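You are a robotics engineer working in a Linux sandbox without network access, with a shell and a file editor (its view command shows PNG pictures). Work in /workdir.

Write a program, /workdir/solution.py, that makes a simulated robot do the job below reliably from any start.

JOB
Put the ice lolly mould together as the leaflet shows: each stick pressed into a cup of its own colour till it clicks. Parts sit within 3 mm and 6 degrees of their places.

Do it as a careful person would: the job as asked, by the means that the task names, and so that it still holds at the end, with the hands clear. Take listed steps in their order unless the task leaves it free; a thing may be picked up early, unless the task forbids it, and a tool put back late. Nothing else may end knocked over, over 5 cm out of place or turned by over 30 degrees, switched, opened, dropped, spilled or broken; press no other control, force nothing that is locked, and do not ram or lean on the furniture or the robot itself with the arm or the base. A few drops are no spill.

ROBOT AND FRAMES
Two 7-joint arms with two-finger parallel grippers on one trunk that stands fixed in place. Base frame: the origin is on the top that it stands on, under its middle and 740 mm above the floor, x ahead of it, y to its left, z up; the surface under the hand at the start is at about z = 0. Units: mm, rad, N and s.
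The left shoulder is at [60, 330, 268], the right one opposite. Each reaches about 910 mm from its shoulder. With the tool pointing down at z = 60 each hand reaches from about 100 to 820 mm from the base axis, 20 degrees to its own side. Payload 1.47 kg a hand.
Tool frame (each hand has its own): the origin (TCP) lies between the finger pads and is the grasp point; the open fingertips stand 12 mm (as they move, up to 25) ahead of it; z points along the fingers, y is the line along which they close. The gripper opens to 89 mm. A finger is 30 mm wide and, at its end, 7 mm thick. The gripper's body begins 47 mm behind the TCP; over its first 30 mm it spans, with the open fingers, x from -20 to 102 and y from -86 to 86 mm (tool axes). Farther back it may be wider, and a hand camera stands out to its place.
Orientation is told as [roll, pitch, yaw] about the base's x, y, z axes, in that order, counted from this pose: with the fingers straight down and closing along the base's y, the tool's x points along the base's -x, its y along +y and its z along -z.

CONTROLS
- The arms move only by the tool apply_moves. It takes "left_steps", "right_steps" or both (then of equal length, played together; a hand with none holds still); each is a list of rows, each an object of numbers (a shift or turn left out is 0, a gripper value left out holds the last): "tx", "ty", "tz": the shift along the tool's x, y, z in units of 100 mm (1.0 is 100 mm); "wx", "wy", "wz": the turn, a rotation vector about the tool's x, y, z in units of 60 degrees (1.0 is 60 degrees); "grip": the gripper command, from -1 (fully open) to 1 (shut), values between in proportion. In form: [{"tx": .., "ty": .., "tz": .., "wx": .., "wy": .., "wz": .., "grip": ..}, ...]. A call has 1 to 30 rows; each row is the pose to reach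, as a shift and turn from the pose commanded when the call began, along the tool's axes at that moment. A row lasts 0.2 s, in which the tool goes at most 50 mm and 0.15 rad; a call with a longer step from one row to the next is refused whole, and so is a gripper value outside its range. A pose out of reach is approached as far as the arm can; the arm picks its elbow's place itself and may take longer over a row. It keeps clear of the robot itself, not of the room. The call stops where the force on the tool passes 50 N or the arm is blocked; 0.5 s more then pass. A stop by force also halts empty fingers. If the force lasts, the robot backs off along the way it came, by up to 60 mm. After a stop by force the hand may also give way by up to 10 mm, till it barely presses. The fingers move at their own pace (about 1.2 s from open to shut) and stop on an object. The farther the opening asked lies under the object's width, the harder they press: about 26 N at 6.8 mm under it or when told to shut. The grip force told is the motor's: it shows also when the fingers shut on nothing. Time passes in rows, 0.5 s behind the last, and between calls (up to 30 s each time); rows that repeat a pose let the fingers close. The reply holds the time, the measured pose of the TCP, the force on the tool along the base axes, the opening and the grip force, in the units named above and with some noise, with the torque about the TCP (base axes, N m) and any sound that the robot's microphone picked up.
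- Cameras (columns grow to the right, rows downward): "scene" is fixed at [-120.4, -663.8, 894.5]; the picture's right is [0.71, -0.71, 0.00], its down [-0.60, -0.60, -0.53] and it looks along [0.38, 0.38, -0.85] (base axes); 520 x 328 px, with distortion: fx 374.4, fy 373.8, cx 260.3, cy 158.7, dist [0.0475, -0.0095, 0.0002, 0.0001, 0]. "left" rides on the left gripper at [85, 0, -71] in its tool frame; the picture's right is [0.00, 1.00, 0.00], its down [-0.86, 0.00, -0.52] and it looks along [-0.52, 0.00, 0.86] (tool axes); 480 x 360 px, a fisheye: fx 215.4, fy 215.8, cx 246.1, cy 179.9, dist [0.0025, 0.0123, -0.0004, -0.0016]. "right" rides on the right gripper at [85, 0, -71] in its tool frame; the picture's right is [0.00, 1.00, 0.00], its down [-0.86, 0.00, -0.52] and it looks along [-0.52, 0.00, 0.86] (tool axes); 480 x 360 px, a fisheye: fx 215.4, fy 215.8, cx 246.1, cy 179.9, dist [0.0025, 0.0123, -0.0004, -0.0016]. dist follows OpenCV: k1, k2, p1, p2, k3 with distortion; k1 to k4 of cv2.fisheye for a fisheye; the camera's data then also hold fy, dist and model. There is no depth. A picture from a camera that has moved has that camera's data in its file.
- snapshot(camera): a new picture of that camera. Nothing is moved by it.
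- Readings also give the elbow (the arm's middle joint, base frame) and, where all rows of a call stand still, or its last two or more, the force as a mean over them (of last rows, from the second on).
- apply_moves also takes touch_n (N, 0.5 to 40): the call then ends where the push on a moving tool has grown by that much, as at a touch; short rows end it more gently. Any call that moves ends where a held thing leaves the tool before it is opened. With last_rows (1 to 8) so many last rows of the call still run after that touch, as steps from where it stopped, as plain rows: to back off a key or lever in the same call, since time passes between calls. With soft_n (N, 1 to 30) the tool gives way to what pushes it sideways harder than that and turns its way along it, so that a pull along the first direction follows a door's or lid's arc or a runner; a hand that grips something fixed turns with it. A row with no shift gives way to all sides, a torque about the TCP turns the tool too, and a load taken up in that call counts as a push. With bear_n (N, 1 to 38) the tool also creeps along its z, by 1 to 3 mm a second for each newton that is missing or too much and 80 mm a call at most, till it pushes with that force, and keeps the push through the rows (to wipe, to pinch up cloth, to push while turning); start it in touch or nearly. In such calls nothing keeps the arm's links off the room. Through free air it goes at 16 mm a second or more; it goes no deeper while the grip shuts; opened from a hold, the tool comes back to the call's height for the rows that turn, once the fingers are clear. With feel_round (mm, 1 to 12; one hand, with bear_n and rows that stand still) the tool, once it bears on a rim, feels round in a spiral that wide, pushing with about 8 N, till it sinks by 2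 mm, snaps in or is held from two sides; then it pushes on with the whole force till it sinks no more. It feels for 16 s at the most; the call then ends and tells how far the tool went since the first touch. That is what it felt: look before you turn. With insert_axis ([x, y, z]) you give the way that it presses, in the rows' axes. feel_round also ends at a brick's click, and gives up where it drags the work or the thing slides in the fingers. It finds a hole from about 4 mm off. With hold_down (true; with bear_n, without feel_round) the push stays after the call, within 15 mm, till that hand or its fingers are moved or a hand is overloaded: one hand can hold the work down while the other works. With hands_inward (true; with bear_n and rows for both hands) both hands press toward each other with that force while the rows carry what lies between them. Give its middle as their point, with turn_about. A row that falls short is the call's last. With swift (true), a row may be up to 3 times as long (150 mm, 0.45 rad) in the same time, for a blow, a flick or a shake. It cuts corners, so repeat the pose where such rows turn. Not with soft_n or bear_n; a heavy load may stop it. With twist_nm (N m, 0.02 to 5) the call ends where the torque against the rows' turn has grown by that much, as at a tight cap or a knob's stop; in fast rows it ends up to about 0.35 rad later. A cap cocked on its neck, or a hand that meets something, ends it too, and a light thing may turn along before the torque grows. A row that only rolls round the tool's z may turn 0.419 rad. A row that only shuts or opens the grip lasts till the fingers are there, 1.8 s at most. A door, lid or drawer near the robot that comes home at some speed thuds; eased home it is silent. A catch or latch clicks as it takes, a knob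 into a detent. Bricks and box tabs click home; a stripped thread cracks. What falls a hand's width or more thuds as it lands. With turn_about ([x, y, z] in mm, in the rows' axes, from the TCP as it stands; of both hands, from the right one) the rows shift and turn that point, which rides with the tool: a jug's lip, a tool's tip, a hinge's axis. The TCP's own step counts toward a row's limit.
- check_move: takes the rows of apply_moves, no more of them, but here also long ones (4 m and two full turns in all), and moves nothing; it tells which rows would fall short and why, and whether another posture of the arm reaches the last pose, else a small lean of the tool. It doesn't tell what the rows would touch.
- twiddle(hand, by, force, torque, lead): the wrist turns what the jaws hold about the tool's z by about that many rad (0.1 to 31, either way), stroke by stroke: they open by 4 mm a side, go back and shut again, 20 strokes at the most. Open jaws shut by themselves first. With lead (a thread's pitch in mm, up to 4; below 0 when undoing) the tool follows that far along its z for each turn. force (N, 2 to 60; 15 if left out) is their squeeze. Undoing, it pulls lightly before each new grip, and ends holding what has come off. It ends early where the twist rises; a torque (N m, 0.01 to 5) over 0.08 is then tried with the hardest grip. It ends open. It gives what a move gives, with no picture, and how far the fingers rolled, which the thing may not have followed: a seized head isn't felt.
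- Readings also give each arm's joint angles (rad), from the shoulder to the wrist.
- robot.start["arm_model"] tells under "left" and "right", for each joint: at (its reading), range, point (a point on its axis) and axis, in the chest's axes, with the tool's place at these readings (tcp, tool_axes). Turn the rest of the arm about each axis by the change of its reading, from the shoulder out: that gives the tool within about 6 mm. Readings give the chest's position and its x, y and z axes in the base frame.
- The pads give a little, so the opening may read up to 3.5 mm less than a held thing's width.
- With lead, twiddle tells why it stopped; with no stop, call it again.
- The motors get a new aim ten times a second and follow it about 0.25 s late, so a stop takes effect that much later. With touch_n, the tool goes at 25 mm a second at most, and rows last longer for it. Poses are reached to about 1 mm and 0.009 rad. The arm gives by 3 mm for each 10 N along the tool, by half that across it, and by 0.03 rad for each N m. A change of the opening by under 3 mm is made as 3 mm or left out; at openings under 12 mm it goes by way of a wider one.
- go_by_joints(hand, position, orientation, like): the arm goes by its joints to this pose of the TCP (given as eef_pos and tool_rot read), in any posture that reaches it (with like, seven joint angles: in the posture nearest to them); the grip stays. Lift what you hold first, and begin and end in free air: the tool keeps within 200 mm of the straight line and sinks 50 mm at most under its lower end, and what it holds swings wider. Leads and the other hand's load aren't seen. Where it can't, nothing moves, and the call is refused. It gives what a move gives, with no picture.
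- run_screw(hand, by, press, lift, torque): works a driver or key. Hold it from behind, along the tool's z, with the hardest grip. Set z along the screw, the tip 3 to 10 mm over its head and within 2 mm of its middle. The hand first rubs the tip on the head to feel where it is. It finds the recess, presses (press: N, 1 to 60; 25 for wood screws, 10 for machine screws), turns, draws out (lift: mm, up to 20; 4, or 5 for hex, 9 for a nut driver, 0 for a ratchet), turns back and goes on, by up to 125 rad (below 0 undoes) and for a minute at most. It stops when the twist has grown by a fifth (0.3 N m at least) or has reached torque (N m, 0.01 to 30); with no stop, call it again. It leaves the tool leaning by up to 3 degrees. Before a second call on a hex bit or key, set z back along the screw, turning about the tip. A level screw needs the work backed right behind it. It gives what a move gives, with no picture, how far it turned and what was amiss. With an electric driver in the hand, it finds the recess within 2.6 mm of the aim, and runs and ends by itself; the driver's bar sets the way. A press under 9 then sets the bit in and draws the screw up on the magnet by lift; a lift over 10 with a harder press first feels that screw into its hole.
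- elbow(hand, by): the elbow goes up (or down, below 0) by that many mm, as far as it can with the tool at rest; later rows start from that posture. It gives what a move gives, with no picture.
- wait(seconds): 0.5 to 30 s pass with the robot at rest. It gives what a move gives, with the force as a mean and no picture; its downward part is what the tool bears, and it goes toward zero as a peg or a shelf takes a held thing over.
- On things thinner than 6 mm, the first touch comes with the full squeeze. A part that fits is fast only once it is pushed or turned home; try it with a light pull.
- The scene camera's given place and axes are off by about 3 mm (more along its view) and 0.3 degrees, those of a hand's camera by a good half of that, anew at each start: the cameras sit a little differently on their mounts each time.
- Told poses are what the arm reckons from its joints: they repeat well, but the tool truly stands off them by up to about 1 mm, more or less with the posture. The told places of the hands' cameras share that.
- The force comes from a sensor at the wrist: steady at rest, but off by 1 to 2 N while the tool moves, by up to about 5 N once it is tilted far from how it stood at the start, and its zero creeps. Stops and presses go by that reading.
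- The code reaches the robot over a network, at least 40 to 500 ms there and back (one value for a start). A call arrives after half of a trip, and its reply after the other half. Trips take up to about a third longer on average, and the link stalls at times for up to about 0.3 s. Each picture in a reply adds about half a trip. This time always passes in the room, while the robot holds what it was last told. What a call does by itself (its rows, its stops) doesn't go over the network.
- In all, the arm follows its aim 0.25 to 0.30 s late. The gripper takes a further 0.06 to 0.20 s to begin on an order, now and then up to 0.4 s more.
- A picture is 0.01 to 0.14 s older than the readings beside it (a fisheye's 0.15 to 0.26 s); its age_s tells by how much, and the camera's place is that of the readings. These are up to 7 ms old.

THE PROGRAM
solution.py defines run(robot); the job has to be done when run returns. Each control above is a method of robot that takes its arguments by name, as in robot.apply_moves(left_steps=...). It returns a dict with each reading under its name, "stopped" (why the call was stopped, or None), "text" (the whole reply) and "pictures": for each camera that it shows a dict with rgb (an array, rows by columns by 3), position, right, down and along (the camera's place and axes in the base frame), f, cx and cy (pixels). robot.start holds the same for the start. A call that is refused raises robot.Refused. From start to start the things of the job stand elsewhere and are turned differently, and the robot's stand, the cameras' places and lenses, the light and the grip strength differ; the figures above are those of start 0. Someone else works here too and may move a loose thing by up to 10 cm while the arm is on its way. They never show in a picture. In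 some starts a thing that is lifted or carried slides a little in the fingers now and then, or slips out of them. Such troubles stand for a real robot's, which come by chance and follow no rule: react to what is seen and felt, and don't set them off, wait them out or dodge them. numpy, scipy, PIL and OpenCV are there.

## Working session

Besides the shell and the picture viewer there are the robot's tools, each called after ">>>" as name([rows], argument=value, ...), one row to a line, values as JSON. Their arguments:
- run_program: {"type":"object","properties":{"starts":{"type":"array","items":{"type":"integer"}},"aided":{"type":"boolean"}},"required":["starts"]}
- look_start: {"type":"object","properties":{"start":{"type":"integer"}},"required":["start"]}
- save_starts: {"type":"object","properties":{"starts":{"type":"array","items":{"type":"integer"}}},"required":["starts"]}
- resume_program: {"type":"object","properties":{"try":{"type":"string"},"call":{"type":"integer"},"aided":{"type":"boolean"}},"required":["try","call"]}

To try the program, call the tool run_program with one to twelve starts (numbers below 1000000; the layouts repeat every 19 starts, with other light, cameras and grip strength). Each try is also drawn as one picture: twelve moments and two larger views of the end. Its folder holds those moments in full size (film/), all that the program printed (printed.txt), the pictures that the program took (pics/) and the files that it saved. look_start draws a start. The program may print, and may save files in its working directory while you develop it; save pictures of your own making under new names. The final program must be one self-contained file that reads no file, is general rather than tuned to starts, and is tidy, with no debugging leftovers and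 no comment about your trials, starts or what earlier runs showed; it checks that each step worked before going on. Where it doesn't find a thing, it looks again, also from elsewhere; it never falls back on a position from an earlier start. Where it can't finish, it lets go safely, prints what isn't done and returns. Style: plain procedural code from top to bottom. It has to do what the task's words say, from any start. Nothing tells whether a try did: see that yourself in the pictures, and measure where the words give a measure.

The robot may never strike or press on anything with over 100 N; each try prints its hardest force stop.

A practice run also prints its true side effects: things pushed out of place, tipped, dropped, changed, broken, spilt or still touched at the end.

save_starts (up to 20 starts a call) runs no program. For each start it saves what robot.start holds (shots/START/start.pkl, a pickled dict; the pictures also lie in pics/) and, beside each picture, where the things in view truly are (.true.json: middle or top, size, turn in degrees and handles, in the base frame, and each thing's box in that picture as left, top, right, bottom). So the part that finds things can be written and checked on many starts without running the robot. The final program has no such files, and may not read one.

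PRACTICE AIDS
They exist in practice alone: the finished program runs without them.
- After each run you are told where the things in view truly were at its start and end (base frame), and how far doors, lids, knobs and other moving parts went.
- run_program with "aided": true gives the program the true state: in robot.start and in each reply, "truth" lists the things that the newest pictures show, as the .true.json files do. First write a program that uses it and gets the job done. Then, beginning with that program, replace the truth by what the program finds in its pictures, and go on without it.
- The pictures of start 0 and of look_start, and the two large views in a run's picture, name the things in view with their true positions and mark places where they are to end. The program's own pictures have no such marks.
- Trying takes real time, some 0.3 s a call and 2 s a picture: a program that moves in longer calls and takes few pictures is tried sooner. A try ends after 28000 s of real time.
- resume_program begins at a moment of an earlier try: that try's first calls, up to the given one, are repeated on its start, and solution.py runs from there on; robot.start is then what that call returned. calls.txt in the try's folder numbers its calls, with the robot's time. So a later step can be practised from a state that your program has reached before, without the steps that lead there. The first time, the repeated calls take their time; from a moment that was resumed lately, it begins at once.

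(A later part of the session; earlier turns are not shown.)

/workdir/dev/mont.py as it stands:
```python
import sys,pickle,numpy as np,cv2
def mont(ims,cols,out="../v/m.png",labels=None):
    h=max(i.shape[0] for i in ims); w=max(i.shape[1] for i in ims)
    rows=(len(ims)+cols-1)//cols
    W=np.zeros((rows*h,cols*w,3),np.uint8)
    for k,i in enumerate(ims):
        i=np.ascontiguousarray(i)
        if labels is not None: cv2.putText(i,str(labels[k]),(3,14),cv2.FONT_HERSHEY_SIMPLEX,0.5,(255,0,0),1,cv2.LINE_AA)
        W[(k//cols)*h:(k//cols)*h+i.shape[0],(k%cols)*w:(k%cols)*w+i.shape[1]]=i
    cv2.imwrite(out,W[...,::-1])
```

```bash
cd /workdir && cat src/d_job.py | tail -n +331
```

```text
        park(job, giver)
        return True
    park(job, taker)
    return False


def let_go(job):
    hand, grasp = job['held']['hand'], job['held']['grasp']
    job['held'] = None
    set_gap(job, hand, grasp['width'] + 13)
    move(job, hand, [shift(z=45) @ tool(job, hand)], step=15)
    move(job, hand, [shift(z=35) @ tool(job, hand)], opening=FULL_GAP)


def height_over(job, hand, goal):
    return tool(job, hand)[2, 3] - goal[2, 3]


def lower_cup(job, seat):
    """Lowers the held cup into its hole and lets go. Leans it a little to each side if its foot rests on the rim."""
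    hand, band = job['held']['hand'], shift(z=65)
    for lean in ((0, 0, 0), (0.07, 0, 0), (-0.07, 0, 0), (0, 0.08, 0), (0, -0.08, 0)):
        goal = seat @ band @ turn(lean) @ inverse(band) @ job['held']['grasp']['pose']
        move(job, hand, [shift(z=66) @ goal])
        if move(job, hand, [shift(z=11) @ goal], step=5, touch_n=6):
            move(job, hand, [shift(z=-5) @ goal], step=3, touch_n=4)
        if height_over(job, hand, goal) < 12:
            let_go(job)
            return 'seated'
        move(job, hand, [raised(tool(job, hand), goal[2, 3] + 66)], step=15)
    return 'stuck'


def clicked(job):
    return 'snap' in str(job['reply'].get('heard'))


def push(job, hand):
    """Pushes down on what the hand touches, harder if need be, and eases off again. Tells whether it clicked."""
    for force in (24, 36):
        if not clicked(job):
            down = -Z @ tool(job, hand)[:3, :3]
            act(job, 'apply_moves', **{hand + '_steps': [{}] * 6}, bear_n=force, insert_axis=down.tolist())
    heard = clicked(job)
    move(job, hand, [shift(z=0.3 * max(0.0, job['reply'][hand + '_ft_force'][2])) @ tool(job, hand)])
    return heard


def press_stick(job, seat):
    """Presses the held stick into its cup and lets go. Tries a little to each side if its plug rests on the rim."""
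    hand, grasp = job['held']['hand'], job['held']['grasp']
    goal = seat @ grasp['pose']
    move(job, hand, [shift(z=62) @ goal])
    move(job, hand, [shift(z=28) @ goal], step=5, touch_n=6)
    if height_over(job, hand, goal) > 38:
        move(job, hand, [raised(tool(job, hand), goal[2, 3] + 62)], step=15)
        return 'stuck'
    heard = False
    for offset in ((0, 0), (3, 0), (-3, 0), (0, 2.5), (0, -2.5)):
        aim = seat @ shift(*offset) @ grasp['pose']
        if any(offset):
            move(job, hand, [shift(z=8) @ tool(job, hand), shift(z=15) @ aim], step=4)
        move(job, hand, [shift(z=-5) @ aim], step=3, touch_n=18)
        heard = push(job, hand)
        if heard or height_over(job, hand, goal) < 1:
            break
    let_go(job)
    return 'seated' if heard else 'left in the cup'


def press_home(job, hole):
    """Feels with shut fingers for a stick that stands in a cup, and presses it down. Tells whether one is home there."""
    top = seat_pose(job, 'stick', hole) @ shift(z=HEIGHT['stick'] + tip_reach(0))
    goals = np.array([top @ turn(Z, yaw) @ DOWN for yaw in np.radians(np.arange(0, 360, 30))])
    points, boxes = obstacles(job, top[:3, 3]), gripper_boxes(0, 0)
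    room = [crowding(clearance(shift(z=-4) @ goal, boxes, points)) for goal in goals]
    ways = sorted((cost, hand, i) for hand in HANDS for i, cost in enumerate(strain(job, hand, goals) + room) if np.isfinite(cost))
    for _, hand, i in ways[:4]:
        park(job, other(hand))
        if travel(job, hand, shift(z=45) @ goals[i], [goals[i]], opening=0):
            set_gap(job, hand, 0)
            move(job, hand, [shift(z=-5) @ goals[i]], step=3, touch_n=4)
            felt = job['reply']['stopped'] and height_over(job, hand, goals[i]) > -3
            home = felt and (push(job, hand) or abs(height_over(job, hand, goals[i])) < 2.5)
            move(job, hand, [shift(z=45) @ tool(job, hand)], step=15)
            return home
    return False


def seat_held(job, hole, flip):
    """Carries the held part over its seat, measures both and puts it in. Gives what came of it."""
    held = job['held']
    hand, kind = held['hand'], held['part']['kind']
    hover = shift(z=70 if kind == 'cup' else 62)
    park(job, other(hand))
    goal = seat_pose(job, kind, hole) @ flip @ held['grasp']['pose']
    if np.linalg.norm((hover @ goal - tool(job, hand))[:3, 3]) > 15 or angle_between(goal, tool(job, hand)) > 0.2:
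        if not travel(job, hand, hover @ goal, [goal]):
            job['shunned'][hand].append((goal, 30))
            return 'out of reach'
    view = snap(job, hand)
    part = dict(held['part'], pose=tool(job, hand) @ inverse(held['grasp']['pose']))
    if not follow_fixture(job, 'rack', without([view], [part]), 0.42):
        return 'moved' if look_at_rack(job, hand, 350) else 'rack lost'
    see_held(job, [view])
    seat = seat_pose(job, kind, hole) @ flip
    goal = seat @ held['grasp']['pose']
    if np.linalg.norm((hover @ goal - tool(job, hand))[:3, 3]) > 15 or angle_between(goal, tool(job, hand)) > 0.2:
        return 'moved'
    return lower_cup(job, seat) if kind == 'cup' else press_stick(job, seat)


def put_down(job):
    """Lays the held part on a free spot of the table and gives that spot."""
    held = job['held']
    hand = held['hand']
    park(job, other(hand))
    spots = [np.array([x, y, 0.0]) for x in range(160, 381, 40) for y in range(-640, 241, 40)]
    free = [min(130, np.linalg.norm((obstacles(job, spot) - spot)[:, :2], axis=1).min(initial=130)) for spot in spots]
    spots = [spots[i] for i in np.argsort([abs(np.linalg.norm(spot - job['arms'][hand]['shoulder']) - 450) / 10 - room
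                                           for spot, room in zip(spots, free)])]
    for spot in spots[:4]:
        for yaw in (0, 1.5, -1.5):
            goal = shift(*spot) @ turn(Z, yaw) @ DOWN
            lowest = carry(goal @ inverse(held['grasp']['pose']), SKIN[held['part']['kind']])[:, 2].min()
            goal = shift(z=max(-lowest - 2, tip_reach(0))) @ goal
            if travel(job, hand, shift(z=70) @ goal, [goal]):
                move(job, hand, [goal], step=5, touch_n=4)
                let_go(job)
                return spot
    return None


def deliver(job, hole):
    """Brings the held part to its seat, by way of the other hand if need be. Gives what came of it."""
    kind, outcomes = job['held']['part']['kind'], []
    while len(outcomes) < 9 and outcomes.count('stuck') < 2 and 'rack lost' not in outcomes:
        hand, grasp = job['held']['hand'], job['held']['grasp']
        costs, flips = ways_to_seat(job, hand, [grasp], kind, hole)
        cost, takers = costs.min(), []
        if cost > 8:
            seats = seat_costs(job, kind, hole)
            takers = ways_on(job, kind, grasp, seats[other(hand)])
            if 8 + seats[hand].min() < min([cost - 6] + [way[0] for way in takers]):
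                leans = np.array([abs(one['pose'][2, 2]) for one in job['grasps'][kind]])
                takers = [(8 + seats[hand].min() + extra, one) for extra, one
                          in ways_on(job, kind, grasp, np.where(leans < 0.3, leans, np.inf)) if ways_on(job, kind, one, seats[hand])]
        if takers and takers[0][0] + 6 < min(cost, 30):
            outcomes.append(hand_over(job, takers[:4]))
        else:
            outcomes.append(seat_held(job, hole, flips[costs.argmin()]) if cost < 30 else 'stuck')
        if not job['held']:
            return outcomes[-1]
    put_down(job)
    return 'put down'


def candidates(job, kind, colour):
    return [part for part in job['loose'] if part['kind'] == kind and part['colour'] == colour]


def on_rack(job, parts):
    return [part for part in parts if is_over(job['fixtures'], 'rack', middle(part))]


def fill(job, kind, hole):
    """Fetches a part for a hole and seats it. Gives what came of it."""
    colour = job['plan'][hole]
    wanted = job['plan'].count(colour) - sum(part['kind'] == kind and part['colour'] == colour for part in seated(job))
    if kind == 'stick' and len(candidates(job, kind, colour)) < wanted and press_home(job, hole):
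        return 'seated'
    for spot in [spot for one, spot in job['unsure'] if one == colour][:3]:
        if len(candidates(job, kind, colour)) < wanted:
            look_closely(job, hand_for(spot), spot)
    if (kind, hole) in job['done']:
        return 'seated'
    parts = on_rack(job, candidates(job, kind, colour)) or candidates(job, kind, colour)
    if not parts:
        return 'not found'
    seats = seat_costs(dict(job, loose=[one for one in job['loose'] if all(one is not part for part in parts)]), kind, hole)
    way = best_way(job, parts, seats)
    spot = middle(way['part'] if way else parts[0])
    views = look_closely(job, way['hand'] if way else hand_for(spot), spot)
    parts = [part for part in candidates(job, kind, colour) if np.linalg.norm((middle(part) - spot)[:2]) < 60]
    if not parts or (kind, hole) in job['done']:
        return 'moved'
    for _ in range(5):
        way = best_way(job, parts, seats)
        outcome = pick_up(job, way, views) if way else 'blocked'
        if outcome != 'out of reach':
            break
    return deliver(job, hole) if outcome == 'held' else outcome


def new_job(robot):
    """All that the program knows, as it stands before the first look."""
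    chest = np.array(robot.start['chest position'])
    arms = {hand: dict(model, chest=chest, shoulder=chest + model['point'][0]) for hand, model in robot.start['arm_model'].items()}
    columns = [(*arm['shoulder'][:2], 70, 340) for arm in arms.values()] + [(*chest[:2], 60, 200)]
    trunk = np.array([(x + radius * np.cos(a), y + radius * np.sin(a), z) for x, y, radius, top in columns
                      for a in np.arange(0, 6.28, 0.1) for z in range(0, top, 7)])
    return dict(robot=robot, reply=robot.start, arms=arms, trunk=trunk, clutter=np.zeros((0, 3)),
                mounts={hand: np.eye(4) for hand in HANDS}, calibrated=set(), shunned={hand: [] for hand in HANDS},
                fixtures={}, printed=None, plan=None, loose=[], unsure=[], done=[], held=None, surveys=0,
                grasps={kind: list_grasps(kind) for kind in PIECES})


def run(robot):
    job = new_job(robot)
    while job['plan'] is None and job['surveys'] < 4:
        survey(job)
    if job['plan'] is None:
        print('Nothing is done: the rack or the leaflet was not found.')
        return
    tasks = [(kind, hole) for kind in PIECES for hole in range(len(HOLES))]
    setbacks = dict.fromkeys(tasks, 0)
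    while not job['held']:
        ready = [(kind, hole) for kind, hole in tasks if (kind, hole) not in job['done'] and setbacks[kind, hole] < 8
                 and (kind == 'cup' or ('cup', hole) in job['done'])]
        if not ready:
            break
        task = min(ready, key=lambda one: (not on_rack(job, candidates(job, one[0], job['plan'][one[1]])),
                                           tasks.index(one) // 3, setbacks[one]))
        try:
            outcome = fill(job, *task)
        except Dropped:
            outcome = 'dropped'
        setbacks[task] += 1
        if outcome == 'seated' and task not in job['done']:
            job['done'].append(task)
        if outcome in ('not found', 'dropped', 'put down') and not job['held']:
            survey(job)
        if len(job['done']) == len(tasks):
            check_seats(job, look_at_rack(job, 'right', 300))
    for hand in HANDS:
        park(job, hand)
    for kind, hole in tasks:
        if (kind, hole) not in job['done']:
            print(f"Not done: the {COLOURS[job['plan'][hole]]} {kind} for hole {hole + 1}.")
    if len(job['done']) == len(tasks):
        print('The mould is put together.')
```

```bash
cd /workdir && cat src/b_vision.py
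```

```text
# ---------------------------------------------------------------- pictures

def project(view, points):
    """Pixels of points in a fisheye picture."""
    local = (points - view['eye']) @ view['axes']
    side = np.hypot(local[..., 0], local[..., 1]) + 1e-9
    angle = np.arctan2(side, local[..., 2])
    k, square = view['dist'], angle * angle
    scale = angle * (1 + square * (k[0] + square * (k[1] + square * (k[2] + square * k[3])))) / side
    return (local[..., :2] * scale[..., None] * view['focal'] + view['centre']).astype(np.float32)


def sample(view, layer, points):
    """A layer of a view at a two-dimensional array of points."""
    return cv2.remap(view[layer], project(view, points), None, cv2.INTER_LINEAR)


def make_view(picture, tool, gap, mount):
    """Prepares a picture. 'marks' tells how orange, green and purple a pixel is, and whether it shows the table's things."""
    camera = np.eye(4)
    camera[:3] = np.array([picture['right'], picture['down'], picture['along'], picture['position']], float).T
    camera = camera @ mount
    view = dict(eye=camera[:3, 3], axes=camera[:3, :3], dist=picture['dist'],
                focal=np.array([picture['f'], picture['fy']]), centre=np.array([picture['cx'], picture['cy']]))
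    image = cv2.GaussianBlur(picture['rgb'].astype(np.float32), (0, 0), 0.6)
    rows, columns = np.indices(image.shape[:2])
    free = (np.hypot(columns - picture['cx'], rows - picture['cy']) < 1.05 * picture['f']).astype(np.uint8)
    for low, high in gripper_boxes(gap, gap)[:6]:
        for side in (1, -1):
            pixels = project(view, carry(tool, lattice(low - 1, high + 1, 12) * (1, side, 1)))
            cv2.fillConvexPoly(free, cv2.convexHull(pixels).round().astype(np.int32), 0)
    logs = np.log(image + 10)
    red, yellow = logs[..., 0] - logs[..., 1], logs[..., 1] - logs[..., 2]
    warmth = red + 0.5 * yellow
    table = (free > 0) & (yellow > 0.12) & (yellow < 0.65) & (red > 0) & (red < 0.45) & (image[..., 1] > 60)
    table_warmth = np.percentile(warmth[table], 85) if table.sum() > 5000 else 0.45
    table_red = np.median((red - 0.62 * yellow)[table]) if table.sum() > 5000 else 0.0
    shiny = 0.7 * ramp(red - 0.62 * yellow - max(table_red, 0), 0.04, 0.11) * ramp(yellow, 0.04, 0.12)
    orange = np.maximum(ramp(warmth - table_warmth, 0.12, 0.45) * ramp(red, 0, 0.1) * ramp(yellow, -0.1, 0.05), shiny)
    green = ramp(np.minimum(0.35 * yellow - red, 0.25 - 2 * red), 0.08, 0.4) * ramp(yellow, -0.05, 0.1)
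    purple = ramp(np.minimum(red - yellow, 4 * red), 0.08, 0.35) * ramp(-yellow, -0.02, 0.1)
    pale = (free > 0) & (np.abs(red) < 0.15) & (np.abs(yellow) < 0.2) & (image[..., 1] > 110)
    tint = cv2.GaussianBlur(red - yellow, (0, 0), 0.8) - (np.median((red - yellow)[pale]) if pale.sum() > 2000 else -0.02)
    green = np.maximum(green, GLARE * pale * ramp(-tint, 0.03, 0.08) * ramp(-red, -0.02, 0.01))
    purple = np.maximum(purple, GLARE * pale * ramp(tint, 0.035, 0.08) * ramp(-yellow, -0.03, 0.01))
    lit = ramp(image.max(2), 10, 22)
    view['marks'] = np.dstack([orange, green, purple, lit]).astype(np.float32) * free[..., None]
    view['clutter'] = (ramp(-red, 0.1, 0.25) * ramp(-yellow, 0.1, 0.25) * free).astype(np.float32)
    view['image'] = image
    return view


def bare(marks):
    """How surely marks show something that is no part."""
    return marks[..., 3] * (1 - ramp(marks[..., :3].max(-1), 0.3, 0.9))


def in_sight(view, points, fixtures):
    """Which points are not hidden behind the rack, the stand or the leaflet."""
    seen = np.ones(points.shape[:-1], bool)
    for name, pose in fixtures.items():
        back = inverse(pose)
        eye = carry(back, view['eye'])
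        rays = carry(back, points) - eye + 1e-9
        for low, high in BOXES[name][:2]:
            a, b = (low - eye) / rays, (high - eye) / rays
            enter, leave = np.minimum(a, b).max(-1), np.maximum(a, b).min(-1)
            seen &= ~((enter < leave) & (enter > 0) & (enter < (np.inf if name == 'leaflet' else 1)))
    return seen


def evidence(view, colour, points, fixtures):
    """Above 0 where the colour shows, below 0 where the background does, and 0 where the view can't tell."""
    marks = sample(view, 'marks', points)
    own = marks[..., colour]
    other = ramp(marks[..., :3].sum(-1) - own, 0.2, 0.9)
    return (1.8 * own - 0.8) * marks[..., 3] * (1 - other) * in_sight(view, points, fixtures)


def facing(view, centre):
    """Axes of the plane through a point that faces the camera."""
    ahead = unit(centre - view['eye'])
    right = unit(np.cross(view['axes'][:, 1], ahead))
    return np.array([right, np.cross(ahead, right), ahead])


def flatten(view, centre, axes, points):
    local = (points - view['eye']) @ axes.T
    return (local[..., :2] / local[..., 2:] * np.linalg.norm(centre - view['eye'])).astype(np.float32)


def silhouette(flat_pieces, size, step):
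    mask = np.zeros((size, size), np.uint8)
    for flat in flat_pieces:
        corners = (cv2.convexHull(flat) / step + (size - 1) / 2) * 16
        cv2.fillConvexPoly(mask, corners.round().astype(np.int32), 1, cv2.LINE_8, 4)
    return mask


def window(view, centre, size, step):
    axes = facing(view, centre)
    line = (np.arange(size) - (size - 1) / 2) * step
    return axes, centre + line[None, :, None] * axes[0] + line[:, None, None] * axes[1]


def part_outline(view, part):
    """Points on a part's outline as a view sees it, and the way out at each."""
    centre, pieces = middle(part), carry(part['pose'], PIECES[part['kind']])
    axes = facing(view, centre)
    flat = flatten(view, centre, axes, pieces)
    starts, ends = [], []
    for corners, pixels in zip(pieces, flat):
        ring = corners[cv2.convexHull(pixels, returnPoints=False)[:, 0]]
        starts.append(ring)
        ends.append(np.roll(ring, -1, 0))
    starts, spans = np.vstack(starts), np.vstack(ends) - np.vstack(starts)
    across = np.cross(spans, unit(starts - view['eye']))
    lengths = np.linalg.norm(across, axis=1)
    run = np.cumsum(lengths)
    places = np.arange(1.0, run[-1], 2.0)
    edge = np.searchsorted(run, places)
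    points = starts[edge] + spans[edge] * (1 - (run[edge] - places) / lengths[edge])[:, None]
    normals = unit(across[edge])
    beside = (flatten(view, centre, axes, points + 1.3 * normals) * 2 + 159.5).round().astype(int).clip(0, 319)
    outer = silhouette(flat, 320, 0.5)[beside[:, 1], beside[:, 0]] == 0
    return points[outer], normals[outer]


def fixture_outline(view, pose, edges):
    """Those edges of a level top that hide what lies behind them, and the way out at each."""
    points, out = carry(pose, edges[:, :3]), edges[:, 3:] @ pose[:3, :3].T
    rays = unit(points - view['eye'])
    clean = np.sum(out * rays, 1) > -0.12
    return points[clean], unit(np.cross(np.cross(Z, out), rays) * -1)[clean]


def find_edges(view, points, normals, reach, colour=None):
    """How far along each normal the picture has an edge, of a colour or of any kind, and how far that can be trusted."""
    step = max(np.linalg.norm(points.mean(0) - view['eye']) / view['focal'][0] / 2, reach / 14)
    offsets = np.arange(-int(reach / step) - 5, int(reach / step) + 6) * step
    probes = points[:, None] + offsets[:, None] * normals[:, None]
    image, marks = sample(view, 'image', probes), sample(view, 'marks', probes)
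    inner, outer = marks[:, :-8], marks[:, 8:]
    offsets, rows = offsets[4:-4], np.arange(len(points))
    if colour is None:
        slope = np.linalg.norm(image[:, 5:-3] - image[:, 3:-5], axis=2)
        trust = bare(inner) * bare(outer) * slope / (slope + 15)
    else:
        own = marks[..., colour]
        trust = (own[:, 1:-7] + own[:, 2:-6] + own[:, 3:-5] - own[:, 5:-3] - own[:, 6:-2] - own[:, 7:-1]) / 3
    trust *= outer[..., 3]
    best = (trust * np.exp(-0.5 * (offsets / reach) ** 2))[:, 1:-1].argmax(1) + 1
    trust = trust[rows, best]
    if colour is not None:
        hues = image - image.mean(2, keepdims=True)
        slope = np.sum((hues[:, 5:-3] - hues[:, 3:-5]) * unit(hues[rows, best + 7] - hues[rows, best + 1])[:, None], 2)
    for _ in range(2):
        best = (best + np.argmax([slope[rows, best + d] for d in (-1, 0, 1)], 0) - 1).clip(1, len(offsets) - 2)
    before, peak, after = (slope[rows, best + d] for d in (-1, 0, 1))
    fine = np.clip(0.5 * (after - before) / np.maximum(2 * peak - before - after, 1e-3), -0.6, 0.6)
    return offsets[best] + fine * step, ramp(trust, 0.15, 0.45)


def fit_part(part, views, fixtures, reaches, stiffness=(0, 0, 0, 0, 0, 0)):
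    """Draws a part's outline onto the edges in the views. Stiffness holds it to its first pose, along and about its own axes."""
    part = dict(part)
    first, half = part['pose'], shift(z=HEIGHT[part['kind']] / 2)
    hold = np.array(stiffness) * (1, 1, 1, 900, 900, 900)
    for reach in reaches:
        frame = part['pose'] @ half
        gone = inverse(frame) @ first @ half
        matrix = np.diag(hold + (0.3, 0.3, 0.3, 150, 150, 150))
        pull = hold * np.r_[gone[:3, 3], Rotation.from_matrix(gone[:3, :3]).as_rotvec()]
        for view in views:
            points, normals = part_outline(view, part)
            offsets, trust = find_edges(view, points, normals, reach, part['colour'])
            weights = trust * in_sight(view, points, fixtures) / (1 + (offsets / (0.35 * reach)) ** 2)
            weights *= min(1.0, (200 / np.linalg.norm(frame[:3, 3] - view['eye'])) ** 2)
            rows = np.c_[normals @ frame[:3, :3], np.cross(points - frame[:3, 3], normals) @ frame[:3, :3]]
            matrix += (rows.T * weights) @ rows
            pull += rows.T @ (weights * offsets)
        change = np.linalg.solve(matrix, pull)
        part['pose'] = frame @ shift(*change[:3]) @ turn(change[3:]) @ inverse(half)
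    return part


def judge_part(part, views, fixtures):
    """Notes how much of its colour a part explains (score) and what share of its outline lies on edges (support)."""
    score, found, wanted = 0.0, 0.0, 1e-6
    for view in views:
        centre = middle(part)
        axes, points = window(view, centre, 76, 1.5)
        mask = silhouette(flatten(view, centre, axes, carry(part['pose'], PIECES[part['kind']])), 76, 1.5) > 0
        score += 2.25 * evidence(view, part['colour'], points[mask][None], fixtures).sum()
        points, normals = part_outline(view, part)
        offsets, trust = find_edges(view, points, normals, 2.5, part['colour'])
        told = np.abs(evidence(view, part['colour'], (points - normals)[None], fixtures)[0]) > 0.1
        found += np.sum(told * trust * np.exp(-0.5 * (offsets / 1.2) ** 2))
        wanted += told.sum()
    return dict(part, score=score / len(views), support=found / wanted, edges=found / len(views))


def best_views(views, point, count):
    """The nearest views that show a point."""
    showing = [view for view in views if sample(view, 'marks', point + lattice((-12,) * 3, (12,) * 3, 24)[None])[..., 3].mean() > 0.3]
    return sorted(showing, key=lambda view: np.linalg.norm(view['eye'] - point))[:count]


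def is_over(fixtures, name, point):
    return name in fixtures and (np.abs(carry(inverse(fixtures[name]), point)[:2]) < (105, 67)).all()


def match_part(colour, spot, ground, views, fixtures):
    """The part that best explains the colour near a spot, out of all the ways that it can rest on a ground that high."""
    centre = np.r_[spot[:2], ground + 35]
    views = best_views(views, centre, 4)
    if not views:
        return None
    line = np.arange(-30, 31, 2.0)
    moves = np.stack(np.meshgrid(line, line, [0.0]), -1).reshape(-1, 3)
    crops = []
    for view in views:
        axes, points = window(view, centre, 104, 2.0)
        cells = (flatten(view, centre, axes, centre + moves) / 2 + 20).round().astype(int).clip(0, 40)
        crops.append((view, axes, evidence(view, colour, points, fixtures).astype(np.float32), cells))
    guesses = []
    for kind in PIECES:
        for axis, tilt, height in RESTS[kind]:
            rest = turn(axis, np.radians(tilt)) @ shift(z=-HEIGHT[kind] / 2)
            ring = []
            for yaw in np.radians(np.arange(0, 360 if tilt else 180, 15)):
                pose = shift(*centre[:2], height + (ground if tilt else ground / 3)) @ turn(Z, yaw) @ rest
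                pieces, total = carry(pose, PIECES[kind]), 0
                for view, axes, crop, cells in crops:
                    mask = silhouette(flatten(view, centre, axes, pieces), 64, 2.0).astype(np.float32)
                    total = total + cv2.matchTemplate(crop, mask, cv2.TM_CCORR)[cells[:, 1], cells[:, 0]]
                ring.append((total.max(), dict(kind=kind, colour=colour, pose=shift(*moves[total.argmax()]) @ pose)))
            guesses += [g for i, g in enumerate(ring) if g[0] >= max(ring[i - 1][0], ring[(i + 1) % len(ring)][0])]
    guesses.sort(key=lambda guess: -guess[0])
    fits = [judge_part(fit_part(part, views, fixtures, (7, 5, 4, 3, 3), (0, 0, 0, 0.3, 0.3, 0.3)), views, fixtures)
            for total, part in guesses[:7] if total > 0.6 * guesses[0][0]]
    fits = [part for part in fits if -9 < carry(part['pose'], PIECES[part['kind']])[..., 2].min() < ground + 40
            and is_possible(part, fixtures)]
    if not fits:
        return None
    return judge_part(fit_part(max(fits, key=merit), views, fixtures, (3, 2, 2)), views, fixtures)


def merit(part):
    return part['score'] * (0.5 + part['support'])


def is_possible(part, fixtures):
    """Whether a part could be where it seems to be, and not in the stand's rails."""
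    if 'stand' not in fixtures:
        return True
    body = SKIN[part['kind']][(SKIN[part['kind']][:, 2] > 48) | (part['kind'] == 'cup')]
    local = np.abs(carry(inverse(fixtures['stand']) @ part['pose'], body) - (0, 0, 25))
    return np.mean((local[:, 0] < 96) & (np.abs(local[:, 1] - 40) < 7) & (local[:, 2] < 26)) < 0.04


def is_sound(part):
    return part is not None and part['support'] > 0.45 and part['score'] > 200


def without(views, parts):
    """The views with parts that are known blanked out, but for what lies on them in another colour."""
    views = [dict(view, marks=view['marks'].copy()) for view in views]
    for view in views:
        for part in parts:
            if (middle(part) - view['eye']) @ view['axes'][:, 2] > 30:
                mask = np.zeros(view['marks'].shape[:2], np.uint8)
                for pixels in project(view, carry(part['pose'], PIECES[part['kind']])):
                    ring = cv2.convexHull(pixels).round().astype(np.int32)
                    cv2.fillConvexPoly(mask, ring, 1)
                    cv2.polylines(mask, [ring], True, 1, 2)
                marks = view['marks'][mask > 0]
                marks[:, part['colour']] = 0
                view['marks'][mask > 0] = marks * (marks[:, :3].max(1, keepdims=True) > 0.8)
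    return views


def find_parts(views, fixtures, known, area):
    """All parts that the views show within an area, but for the known ones, and the coloured spots left unexplained."""
    views = without(views, known)
    (x0, x1), (y0, y1) = area
    grid = np.stack(np.meshgrid(np.arange(x0, x1, 5.0), np.arange(y0, y1, 5.0), (12, 24, 38, 52, 66, 80, 96)), -1)
    points = grid.reshape(len(grid), -1, 3)
    looks = []
    for view in views:
        rays = points - view['eye']
        steep = np.hypot(rays[..., 0], rays[..., 1]) < -1.3 * rays[..., 2]
        looks.append((project(view, points), steep & in_sight(view, points, fixtures)))
    parts, unsure, tried = [], [], np.zeros(grid.shape[:2] + (3,), bool)
    for _ in range(30):
        votes, voters = 0, 0.7
        for view, (pixels, usable) in zip(views, looks):
            marks = cv2.remap(view['marks'], pixels, None, cv2.INTER_LINEAR) * usable[..., None]
            votes = votes + marks[..., :3]
            voters = voters + marks[..., 3:] - 0.8 * (marks[..., :3].sum(-1, keepdims=True) - marks[..., :3]) * marks[..., 3:]
        solid = ramp(votes / np.maximum(voters, 0.7), 0.45, 0.7).reshape(grid.shape)
        heat = cv2.GaussianBlur(solid.sum(2).astype(np.float32), (0, 0), 2.0) * ~tried
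        row, column, colour = np.unravel_index(heat.argmax(), heat.shape)
        if heat.max() < 0.15:
            break
        spot = grid[row, column, 0]
        matches = []
        for ground in (52, 78, 0) if is_over(fixtures, 'rack', spot) else (0, 52) if is_over(fixtures, 'stand', spot) else (0,):
            if all(part['support'] < 0.6 for part in matches):
                matches += filter(is_sound, [match_part(int(colour), spot, ground, views, fixtures)])
        if matches:
            parts.append(max(matches, key=merit))
            views = without(views, parts[-1:])
        else:
            unsure.append((colour, spot))
            tried[..., colour] |= np.linalg.norm(grid[:, :, 0] - spot, axis=-1) < 30
    return parts, unsure


def fit_fixture(pose, edges, views, reaches, riders=()):
    """Draws a level top's edges, and the parts that ride in it, onto the edges in the views.

    Gives its pose and the share of the edges that was found, with most weight on the worse of its two directions.
    """
    for reach in reaches:
        matrix, pull, found, wanted = np.diag([0.1, 0.1, 100.0]), np.zeros(3), np.zeros(2), np.full(2, 4.0)
        for view in views:
            outlines = [(*fixture_outline(view, pose, edges), None)]
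            for part in riders:
                points, normals = part_outline(view, dict(part, pose=pose @ part['pose']))
                shown = (points[:, 2] > edges[0, 2] - 0.5) & (np.arange(len(points)) % 2 == 0)
                outlines.append((points[shown], normals[shown], part['colour']))
            for points, normals, colour in outlines:
                offsets, trust = find_edges(view, points, normals, reach, colour)
                weights = trust / (1 + (offsets / (0.3 * reach)) ** 2) * (200 / np.linalg.norm(points - view['eye'], axis=1)) ** 2
                rows = np.c_[normals[:, :2], np.cross(points - pose[:3, 3], normals)[:, 2]]
                matrix += (rows.T * weights) @ rows
                pull += rows.T @ (weights * offsets)
                inner, outer = sample(view, 'marks', np.array([points - 2 * normals, points + 2 * normals]))
                if colour is None:
                    told = bare(inner) * bare(outer)
                else:
                    told = np.maximum(bare(inner), inner[:, colour]) * outer[:, 3] * (1 - outer[:, colour])
                ways = unit(normals @ pose[:3, :2]) ** 2
                found += (told * trust * np.exp(-0.5 * offsets ** 2)) @ ways
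                wanted += told @ ways
        change = np.linalg.solve(matrix, pull)
        pose = shift(*change[:2]) @ pose @ turn(Z, change[2])
    return pose, (found.sum() / wanted.sum() + (found / wanted).min()) / 2


def fit_mount(pose, views):
    """How a camera truly sits on its hand, from views of the rack. Gives the correction and the rack's pose."""
    mount = np.zeros(6)
    doubt = np.array([2, 2, 2, 0.004, 0.004, 0.004, 100, 100, 1])
    for reach in (4, 3, 3, 2, 2, 2):
        matrix, pull = np.diag(9 / doubt ** 2), np.r_[-9 * mount / doubt[:6] ** 2, 0, 0, 0]
        for view in views:
            view = remount(view, shift(*mount[:3]) @ turn(mount[3:]))
            points, normals = fixture_outline(view, pose, RACK_EDGES)
            offsets, trust = find_edges(view, points, normals, reach)
            rays = points - view['eye']
            weights = trust / (1 + (offsets / (0.3 * reach)) ** 2) * (200 / np.linalg.norm(rays, axis=1)) ** 2
            rows = np.c_[-normals @ view['axes'], -np.cross(rays, normals) @ view['axes'],
                         normals[:, :2], np.cross(points - pose[:3, 3], normals)[:, 2]]
            matrix += (rows.T * weights) @ rows
            pull += rows.T @ (weights * offsets)
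        change = np.linalg.solve(matrix, pull)
        mount += change[:6]
        pose = shift(*change[6:8]) @ pose @ turn(Z, change[8])
    return shift(*mount[:3]) @ turn(mount[3:]), pose


def remount(view, mount):
    return dict(view, eye=view['eye'] + view['axes'] @ mount[:3, 3], axes=view['axes'] @ mount[:3, :3])


def edge_field(views, grid):
    """The edges that the views agree on in a level grid, as vectors of twice their direction."""
    field, voters = 0, 0.6
    for view in views:
        image, marks = sample(view, 'image', grid), sample(view, 'marks', grid)
        slopes = cv2.Sobel(image, -1, 1, 0) + 1j * cv2.Sobel(image, -1, 0, 1)
        square = np.sum(slopes ** 2, 2)
        near = np.linalg.norm(grid - view['eye'], axis=-1) < 1.7 * (view['eye'][2] - grid[..., 2])
        usable = near * cv2.erode(bare(marks), np.ones((3, 3)))
        field = field + usable * square / (np.abs(square) + 80 ** 2)
        voters = voters + usable
    field = field / voters
    return cv2.GaussianBlur(np.dstack([field.real, field.imag]).astype(np.float32), (0, 0), 1.0)


def find_fixture(edges, views, area, heading=0.0, riders=()):
    """Searches an area for the rack or the stand, turned up to a quarter either way from a heading."""
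    (x0, x1), (y0, y1) = area
    yaws, scores = heading + np.radians(np.arange(-90, 90, 3)), 0
    for height in np.unique(edges[:, 2]):
        grid = np.stack(np.meshgrid(np.arange(x0 - 140, x1 + 141, 2.0), np.arange(y0 - 140, y1 + 141, 2.0), height), -1)[:, :, 0]
        field, level, matches = edge_field(views, grid), edges[edges[:, 2] == height], []
        for yaw in yaws:
            cells = (carry(turn(Z, yaw), level[:, :3]) / 2 + 70).round().astype(int)
            double = 2 * (yaw + np.arctan2(level[:, 4], level[:, 3]))
            template = np.zeros((141, 141, 2), np.float32)
            template[cells[:, 1], cells[:, 0]] = np.c_[np.cos(double), np.sin(double)]
            matches.append(cv2.matchTemplate(field, template, cv2.TM_CCORR))
        scores = scores + np.array(matches)
    fits = []
    for _ in range(10):
        i, row, column = np.unravel_index(scores.argmax(), scores.shape)
        scores[np.arange(i - 2, i + 3) % len(yaws), max(row - 3, 0):row + 4, max(column - 3, 0):column + 4] = -np.inf
        pose = shift(x0 + 2 * column, y0 + 2 * row) @ turn(Z, yaws[i])
        fits.append(fit_fixture(pose, edges, best_views(views, carry(pose, edges[0, 2] * Z), 3) or views, (5, 3, 2), riders))
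    return max(fits, key=lambda fit: fit[1])


def find_clutter(views, area):
    """Points round things that are none of the job's, as far as their bluish colour tells them from the table."""
    (x0, x1), (y0, y1) = area
    grid = np.stack(np.meshgrid(np.arange(x0, x1, 10.0), np.arange(y0, y1, 10.0), [20.0]), -1)[:, :, 0]
    share = sum(sample(view, 'clutter', grid) for view in views) / (0.5 + sum(sample(view, 'marks', grid)[..., 3] for view in views))
    ground = grid[cv2.morphologyEx(share, cv2.MORPH_OPEN, np.ones((4, 4))) > 0.4]
    return np.vstack([ground + Z * height for height in (0, 30, 60, 85)])


def read_leaflet(views):
    """Finds the leaflet by its plan from above. Gives its pose, the plan's colours (back row first, left to right) and a score."""
    patches = np.array([(126 + 43 * i, 64.5 + 22.5 * j, 0) for j in (1, -1) for i in (-1, 0, 1)])
    inside = (patches[:, None] + [(x, y, 0) for x in (-11, 11) for y in (-6, 6)]).reshape(-1, 3)
    between = np.array([(126 + 21.5 * i, 64.5 + 22.5 * j, 0) for i in range(-3, 4) for j in range(-2, 3) if i % 2 or j % 2 == 0])
    places = np.stack(np.meshgrid(np.arange(330, 620, 4.0), np.arange(-380, 120, 4.0), [0.0]), -1)[:, :, 0]
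    best = (-1.0, None, None)
    for yaw in np.radians(np.arange(-115, -64, 5)):
        lean = turn(Z, yaw) @ turn(X, np.radians(60))
        points = places.reshape(-1, 1, 3).astype(np.float32) + carry(lean, np.vstack([inside, between]))
        marks = sum(sample(view, 'marks', points) for view in views)
        shares = marks[..., :3] / (marks[..., 3:] + 0.5)
        colours = shares[:, :len(inside)].reshape(-1, 6, 4, 3).mean(2)
        scores = (colours.max(2).mean(1) + colours.max(2).min(1)) / 2 - 2 * shares[:, len(inside):].sum(2).mean(1)
        i = scores.argmax()
        if scores[i] > best[0]:
            best = (scores[i], shift(*places.reshape(-1, 3)[i]) @ lean, colours[i].argmax(1).tolist())
    return best[1], best[2], best[0]
```

```bash
cd /workdir && cat dev/lib.py; cat dev/wrap.py; cat mk.sh; ls runs | tail -14; cat dev/ed.py
```

```text
import pickle,glob,time,sys
exec(''.join(open(f).read() for f in sorted(glob.glob('/workdir/src/[a-d]_*.py'))))
def load(run): return pickle.load(open((glob.glob(f'/workdir/runs/{run}/log.pkl')+glob.glob(f'/workdir/runs/{run}*/log.pkl'))[0],'rb'))
def tool_of(st,h):
    T=np.eye(4); T[:3,:3]=Rotation.from_euler('xyz',st[h+'_tool_rot']).as_matrix(); T=T@DOWN; T[:3,3]=st[h+'_eef_pos']; return T
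def views_of(L):
    out=[]
    for l in L:
        v=make_view(l['pic'],tool_of(l['state'],l['cam']),l['state'][l['cam']+'_finger_gap'],np.eye(4)); v['tag']=l['tag']; v['cam']=l['cam']; v['rgb']=l['pic']['rgb']; out.append(v)
    return out
def truth_of(L):
    T={}
    for l in L:
        for t in l['truth']:
            if 'centre' in t: T[(t['name'],tuple(t['centre']))]=t
    return list(T.values())
def yaw_of(p): return np.degrees(np.arctan2(p[1,0],p[0,0]))
def w180(a): return (a+90)%180-90
def draw(view,parts,fix={},s=2):
    im=cv2.resize(view['rgb'],None,fx=s,fy=s,interpolation=cv2.INTER_CUBIC)
    def dots(P,c):
        for u,v in (project(view,P)+.5)*s-.5:
            if 0<=u<im.shape[1]-1 and 0<=v<im.shape[0]-1: im[int(round(v)),int(round(u))]=c
    for p in parts:
        try: dots(part_outline(view,p)[0],(0,255,255))
        except Exception as e: pass
    for n,e in (('rack',RACK_EDGES),('stand',STAND_EDGES)):
        if n in fix: dots(fixture_outline(view,fix[n],e)[0],(255,0,0))
    return im
from mont import mont
def rec(run):
    r=pickle.load(open(glob.glob(f'/workdir/runs/{run}/rec.pkl')[0],'rb'))
    for s in r['snaps']: s['pic']['rgb']=cv2.imdecode(s['pic']['rgb'],1)
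    return r
def vw(r,i,mounts=None):
    s=r['snaps'][i]; mounts=mounts or r['states'][-1]['job']['mounts']
    v=make_view(s['pic'],s['tool'],s['gap'],mounts[s['hand']]); v['rgb']=s['pic']['rgb']; return v
def zoom(view,c,parts=(),size=130,px=450,fix={}):
    c=np.array(c,float); ax,P=window(view,c,px,size/px)
    view=dict(view); im=np.ascontiguousarray(sample(view,'rgb',P)); fr=sample(view,'marks',P)[...,3]
    im[(cv2.dilate(fr,np.ones((3,3)))>0.02)&(fr<=0.02)]=(255,0,0)
    for p in parts:
        pts,n=part_outline(view,p); o,tr=find_edges(view,pts,n,2.5,p['colour'])
        for q,t in zip(flatten(view,c,ax,pts)*px/size+px/2,tr): cv2.circle(im,(int(q[0]),int(q[1])),1,(0,255,255) if t>.5 else (255,0,255),-1)
    return im[::-1,::-1]
_G={}
def jobof(r,i):
    st=r['states'][i]
    if not _G:
        class R: start=pickle.load(open('/workdir/shots/0/start.pkl','rb'))
        _G.update(new_job(R))
    job=dict(_G,shunned={h:[] for h in HANDS}); job.update(st['job']); job['fixtures']=dict(job['fixtures']); job['reply']=st['reply']
    if job['held']: job['held']=dict(job['held'])
    return job
def heldpart(job):
    h=job['held']; return dict(h['part'],pose=tool(job,h['hand'])@inverse(h['grasp']['pose']))


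# ======== development logging only ========
import pickle as _pk, time as _tm, traceback as _tb
_L = dict(f=None, depth=0, truth=None, snaps=[], job=None, states=[], calls=0)
def _log(*a):
    job = _L['job']
    _L['f'].write(f"{job['reply']['time'] if job else 0:6.1f} c{_L['calls']:<4d}" + '  ' * _L['depth'] + ' '.join(str(x) for x in a) + '\n'); _L['f'].flush()
def _v(v, n=1): return np.round(np.asarray(v, float), n).tolist()
def _p(part):
    pose = part['pose']; c = middle(part); tilt = np.degrees(np.arccos(np.clip(pose[2, 2], -1, 1))); yaw = np.degrees(np.arctan2(pose[1, 0], pose[0, 0]))
    s = f"{COLOURS[part['colour']][:2]}-{part['kind']}{_v(c, 0)} t{tilt:.0f} y{yaw:.0f} sup{part.get('support', 0):.2f} sc{part.get('score', 0):.0f}"
    ts = [t for t in _L['truth'] or [] if t['name'] == f"{COLOURS[part['colour']]} lolly {part['kind']}"]
    if ts:
        t = min(ts, key=lambda t: np.linalg.norm(c - t['centre']))
        s += f" ERR{_v(c - t['centre'])} dt{tilt - t['tilt']:.0f} dy{(yaw - t['yaw'] + 90) % 180 - 90:.0f}"
    return s
def _g(g): a = g['pose']; return f"w{g['width']} z{_v(a[:3, 2], 2)} tip{_v(a[:3, 3] + tip_reach(g['width']) * a[:3, 2])}"
def _fx(job, name):
    if name not in job['fixtures']: return 'none'
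    p = job['fixtures'][name]; yaw = np.degrees(np.arctan2(p[1, 0], p[0, 0])); s = f"{_v(p[:2, 3])} y{yaw:.1f}"
    ts = [t for t in _L['truth'] or [] if t['name'] == {'rack': 'lolly rack', 'stand': 'lolly stick board'}.get(name)]
    return s + (f" ERR{_v(p[:2, 3] - ts[0]['centre'][:2])} {(yaw - ts[0]['yaw'] + 90) % 180 - 90:.1f}" if ts else '')
def _wrap(name, before=None, after=None):
    f = globals().get(name)
    if f is None: return
    def g(*a, **k):
        _L['job'] = a[0]
        if before: _log(name, before(*a, **k)); _L['depth'] += 1
        try: r = f(*a, **k)
        except Dropped:
            if name == 'fill': _log('fill -> DROPPED')
            raise
        finally:
            if before: _L['depth'] -= 1
        t = after(r, *a, **k) if after else None
        if t is not None: _log(name, '->', t)
        return r
    globals()[name] = g
def _state(job):
    import copy
    _L['states'].append(dict(calls=_L['calls'], snaps=len(_L['snaps']), job=copy.deepcopy({k: v for k, v in job.items() if k not in ('robot', 'grasps', 'trunk', 'reply')}), reply={k: v for k, v in job['reply'].items() if k not in ('pictures', 'text', 'truth')}))
    return f"S{len(_L['states']) - 1}"
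def _held(job):
    h = job['held']
    if not h: return 'NOTHING HELD'
    return h['hand'] + ' ' + _p(dict(h['part'], pose=tool(job, h['hand']) @ inverse(h['grasp']['pose']), support=_L.get('sup', 0), score=_L.get('edges', 0))) + ' ' + _g(h['grasp']) + f" gap {gap(job, h['hand'])} P{len(_L['snaps']) - 1}"
_judge = judge_part
def judge_part(part, views, fixtures):
    r = _judge(part, views, fixtures)
    if not fixtures and r['edges'] > _L.get('edges', 0): _L['sup'], _L['edges'] = r['support'], r['edges']
    return r
_wrap('fill', lambda job, kind, hole: f"{kind} {hole} {COLOURS[job['plan'][hole]]} {_state(job)}", lambda r, *a: str(r).upper() if r != 'seated' else r)
_wrap('survey', lambda job: job['surveys'], lambda r, job: f"rack {_fx(job, 'rack')} stand {_fx(job, 'stand')} leaflet {_fx(job, 'leaflet')} plan {job['plan']} loose {len(job['loose'])} unsure {[(c, _v(s[:2], 0)) for c, s in job['unsure']]} mounts {[_v(m[:3, 3]) for m in job['mounts'].values()]}")
_wrap('look_closely', None, lambda r, job, hand, p: f"{hand} {_v(p, 0)} views {len(r)} P{len(_L['snaps']) - 1} loose {len(job['loose'])} " + ' | '.join(_p(q) for q in job['loose'] if np.linalg.norm((middle(q) - p)[:2]) < 45) + ' ' + _state(job))
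_wrap('pick_up', lambda job, way, views: f"{way['hand']} cost {way['cost']:.1f} {_g(way['grasp'])} spare {way['spare']} skew {np.degrees(angle_between(way['aim'], way['grasp']['pose'])):.0f}", lambda r, *a: None if r == 'held' else r.upper())
_wrap('close_on', None, lambda r, job, hand, goal, grasp, spare: f"{r} gap {gap(job, hand)} off {_v((inverse(goal) @ tool(job, hand))[:3, 3])}")
_see = see_held
def see_held(job, views, **k):
    _L['sup'] = _L['edges'] = 0
    if job['held']: _state(job)
    r = _see(job, views, **k); _log('see_held ->', _held(job), f"S{len(_L['states']) - 1}"); return r
_wrap('hand_over', lambda job, takers: _g(takers[0][1]) + ' ' + _state(job), lambda r, *a: None if r else 'FAILED')
_wrap('seat_held', None, lambda r, *a: None if r == 'seated' else r.upper())
for _n in ('lower_cup', 'press_stick', 'press_home'): _wrap(_n, None, lambda r, job, *a: f"{r} rack {_fx(job, 'rack')}")
_hov = height_over
def height_over(job, hand, goal):
    _log('off', _v(tool(job, hand)[:3, 3] - goal[:3, 3]), 'F', job['reply'][hand + '_ft_force']); return _hov(job, hand, goal)
_wrap('check_seats', None, lambda r, job, views: f"{len(job['done'])} P{len(_L['snaps']) - 1} {_state(job)}")
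_wrap('travel', None, lambda r, job, hand, goal, *a, **k: None if r else f"FAILED {hand} {_v(goal[:3, 3], 0)} z{_v(goal[:3, 2], 2)}")
_wrap('follow_fixture', None, lambda r, job, name, views, *a: None if r else f"LOST {name}")
_wrap('put_down', lambda job: 'PUT DOWN', lambda r, job: r)
def _moved(truth):
    for t in truth or []:
        if 'centre' in t and not t['name'].endswith(('cup', 'stick')):
            old = _L.setdefault('where', {}).get(t['name']); _L['where'][t['name']] = t
            if old and np.linalg.norm(np.array(old['centre']) - t['centre']) > 5: _log('TRUTH MOVED', t['name'], old['centre'], old.get('yaw'), '->', t['centre'], t.get('yaw'))
class _Robot:
    def __init__(self, robot): self.r = robot; self.start = robot.start; self.Refused = robot.Refused
    def __getattr__(self, name):
        def call(**k):
            _L['calls'] += 1
            try: r = getattr(self.r, name)(**k)
            except self.r.Refused as e:
                _log('REFUSED', name, str(e)[:200]); raise
            if name == 'snapshot':
                job = _L['job']; h = k['camera']; _moved(r.get('truth')); _L['truth'] = r.get('truth')
                if h != 'scene':
                    pic = dict(r['pictures'][h]); pic['rgb'] = cv2.imencode('.png', pic['rgb'])[1]
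                    _L['snaps'].append(dict(pic=pic, hand=h, tool=tool(job, h), gap=gap(job, h), truth=r.get('truth'), calls=_L['calls']))
            elif name == 'check_move':
                if 'every row is in reach' not in r: _log('check:', r['text'][:230].replace('\n', ' '))
            else:
                hs = [h for h in HANDS if h + '_steps' in k or k.get('hand') == h]
                if name == 'go_by_joints': _log('go_by_joints', hs, _v(k['position'], 0), 'like', _v(k.get('like', [])), 'q', _v(r[hs[0] + '_joint angles']))
                if r.get('stopped') or 'heard' in r: _log('stop:' if r.get('stopped') else 'sound:', str(r.get('stopped'))[:70], r.get('heard', ''), [(r[h + '_eef_pos'], r[h + '_ft_force']) for h in hs])
            return r
        return call
_run = run
def run(robot):
    _L['f'] = open('log.txt', 'w'); t0 = _tm.process_time(); t1 = _tm.time()
    try: _run(_Robot(robot))
    except Exception: _log(_tb.format_exc()); print('EXCEPTION')
    _log('END cpu %.0f real %.0f' % (_tm.process_time() - t0, _tm.time() - t1), 'done', len(_L['job']['done']))
    _pk.dump(dict(snaps=_L['snaps'], states=_L['states']), open('rec.pkl', 'wb'))
#!/bin/bash
cd /workdir
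if [ "$1" = final ]; then cat src/[a-d]_*.py > solution.py; else cat src/[a-d]_*.py dev/wrap.py > solution.py; fi
python -c "import ast;ast.parse(open('solution.py').read())" && wc -l solution.py
012_start2
012_start7
013_start0
013_start11
013_start12
013_start13
013_start15
013_start17
013_start3
013_start4
013_start5
013_start6
013_start7
013_start9
def edit(p):
    global s,path
    path='/workdir/'+p; s=open(path).read()
def rep(a,b):
    global s
    assert s.count(a)==1,(s.count(a),a)
    s=s.replace(a,b); open(path,'w').write(s)
def cut(a,b,new):
    global s
    assert s.count(a)==1,(s.count(a),a)
    i=s.index(a); j=s.index(b,i) if b else len(s); s=s[:i]+new+s[j:]; open(path,'w').write(s)
```

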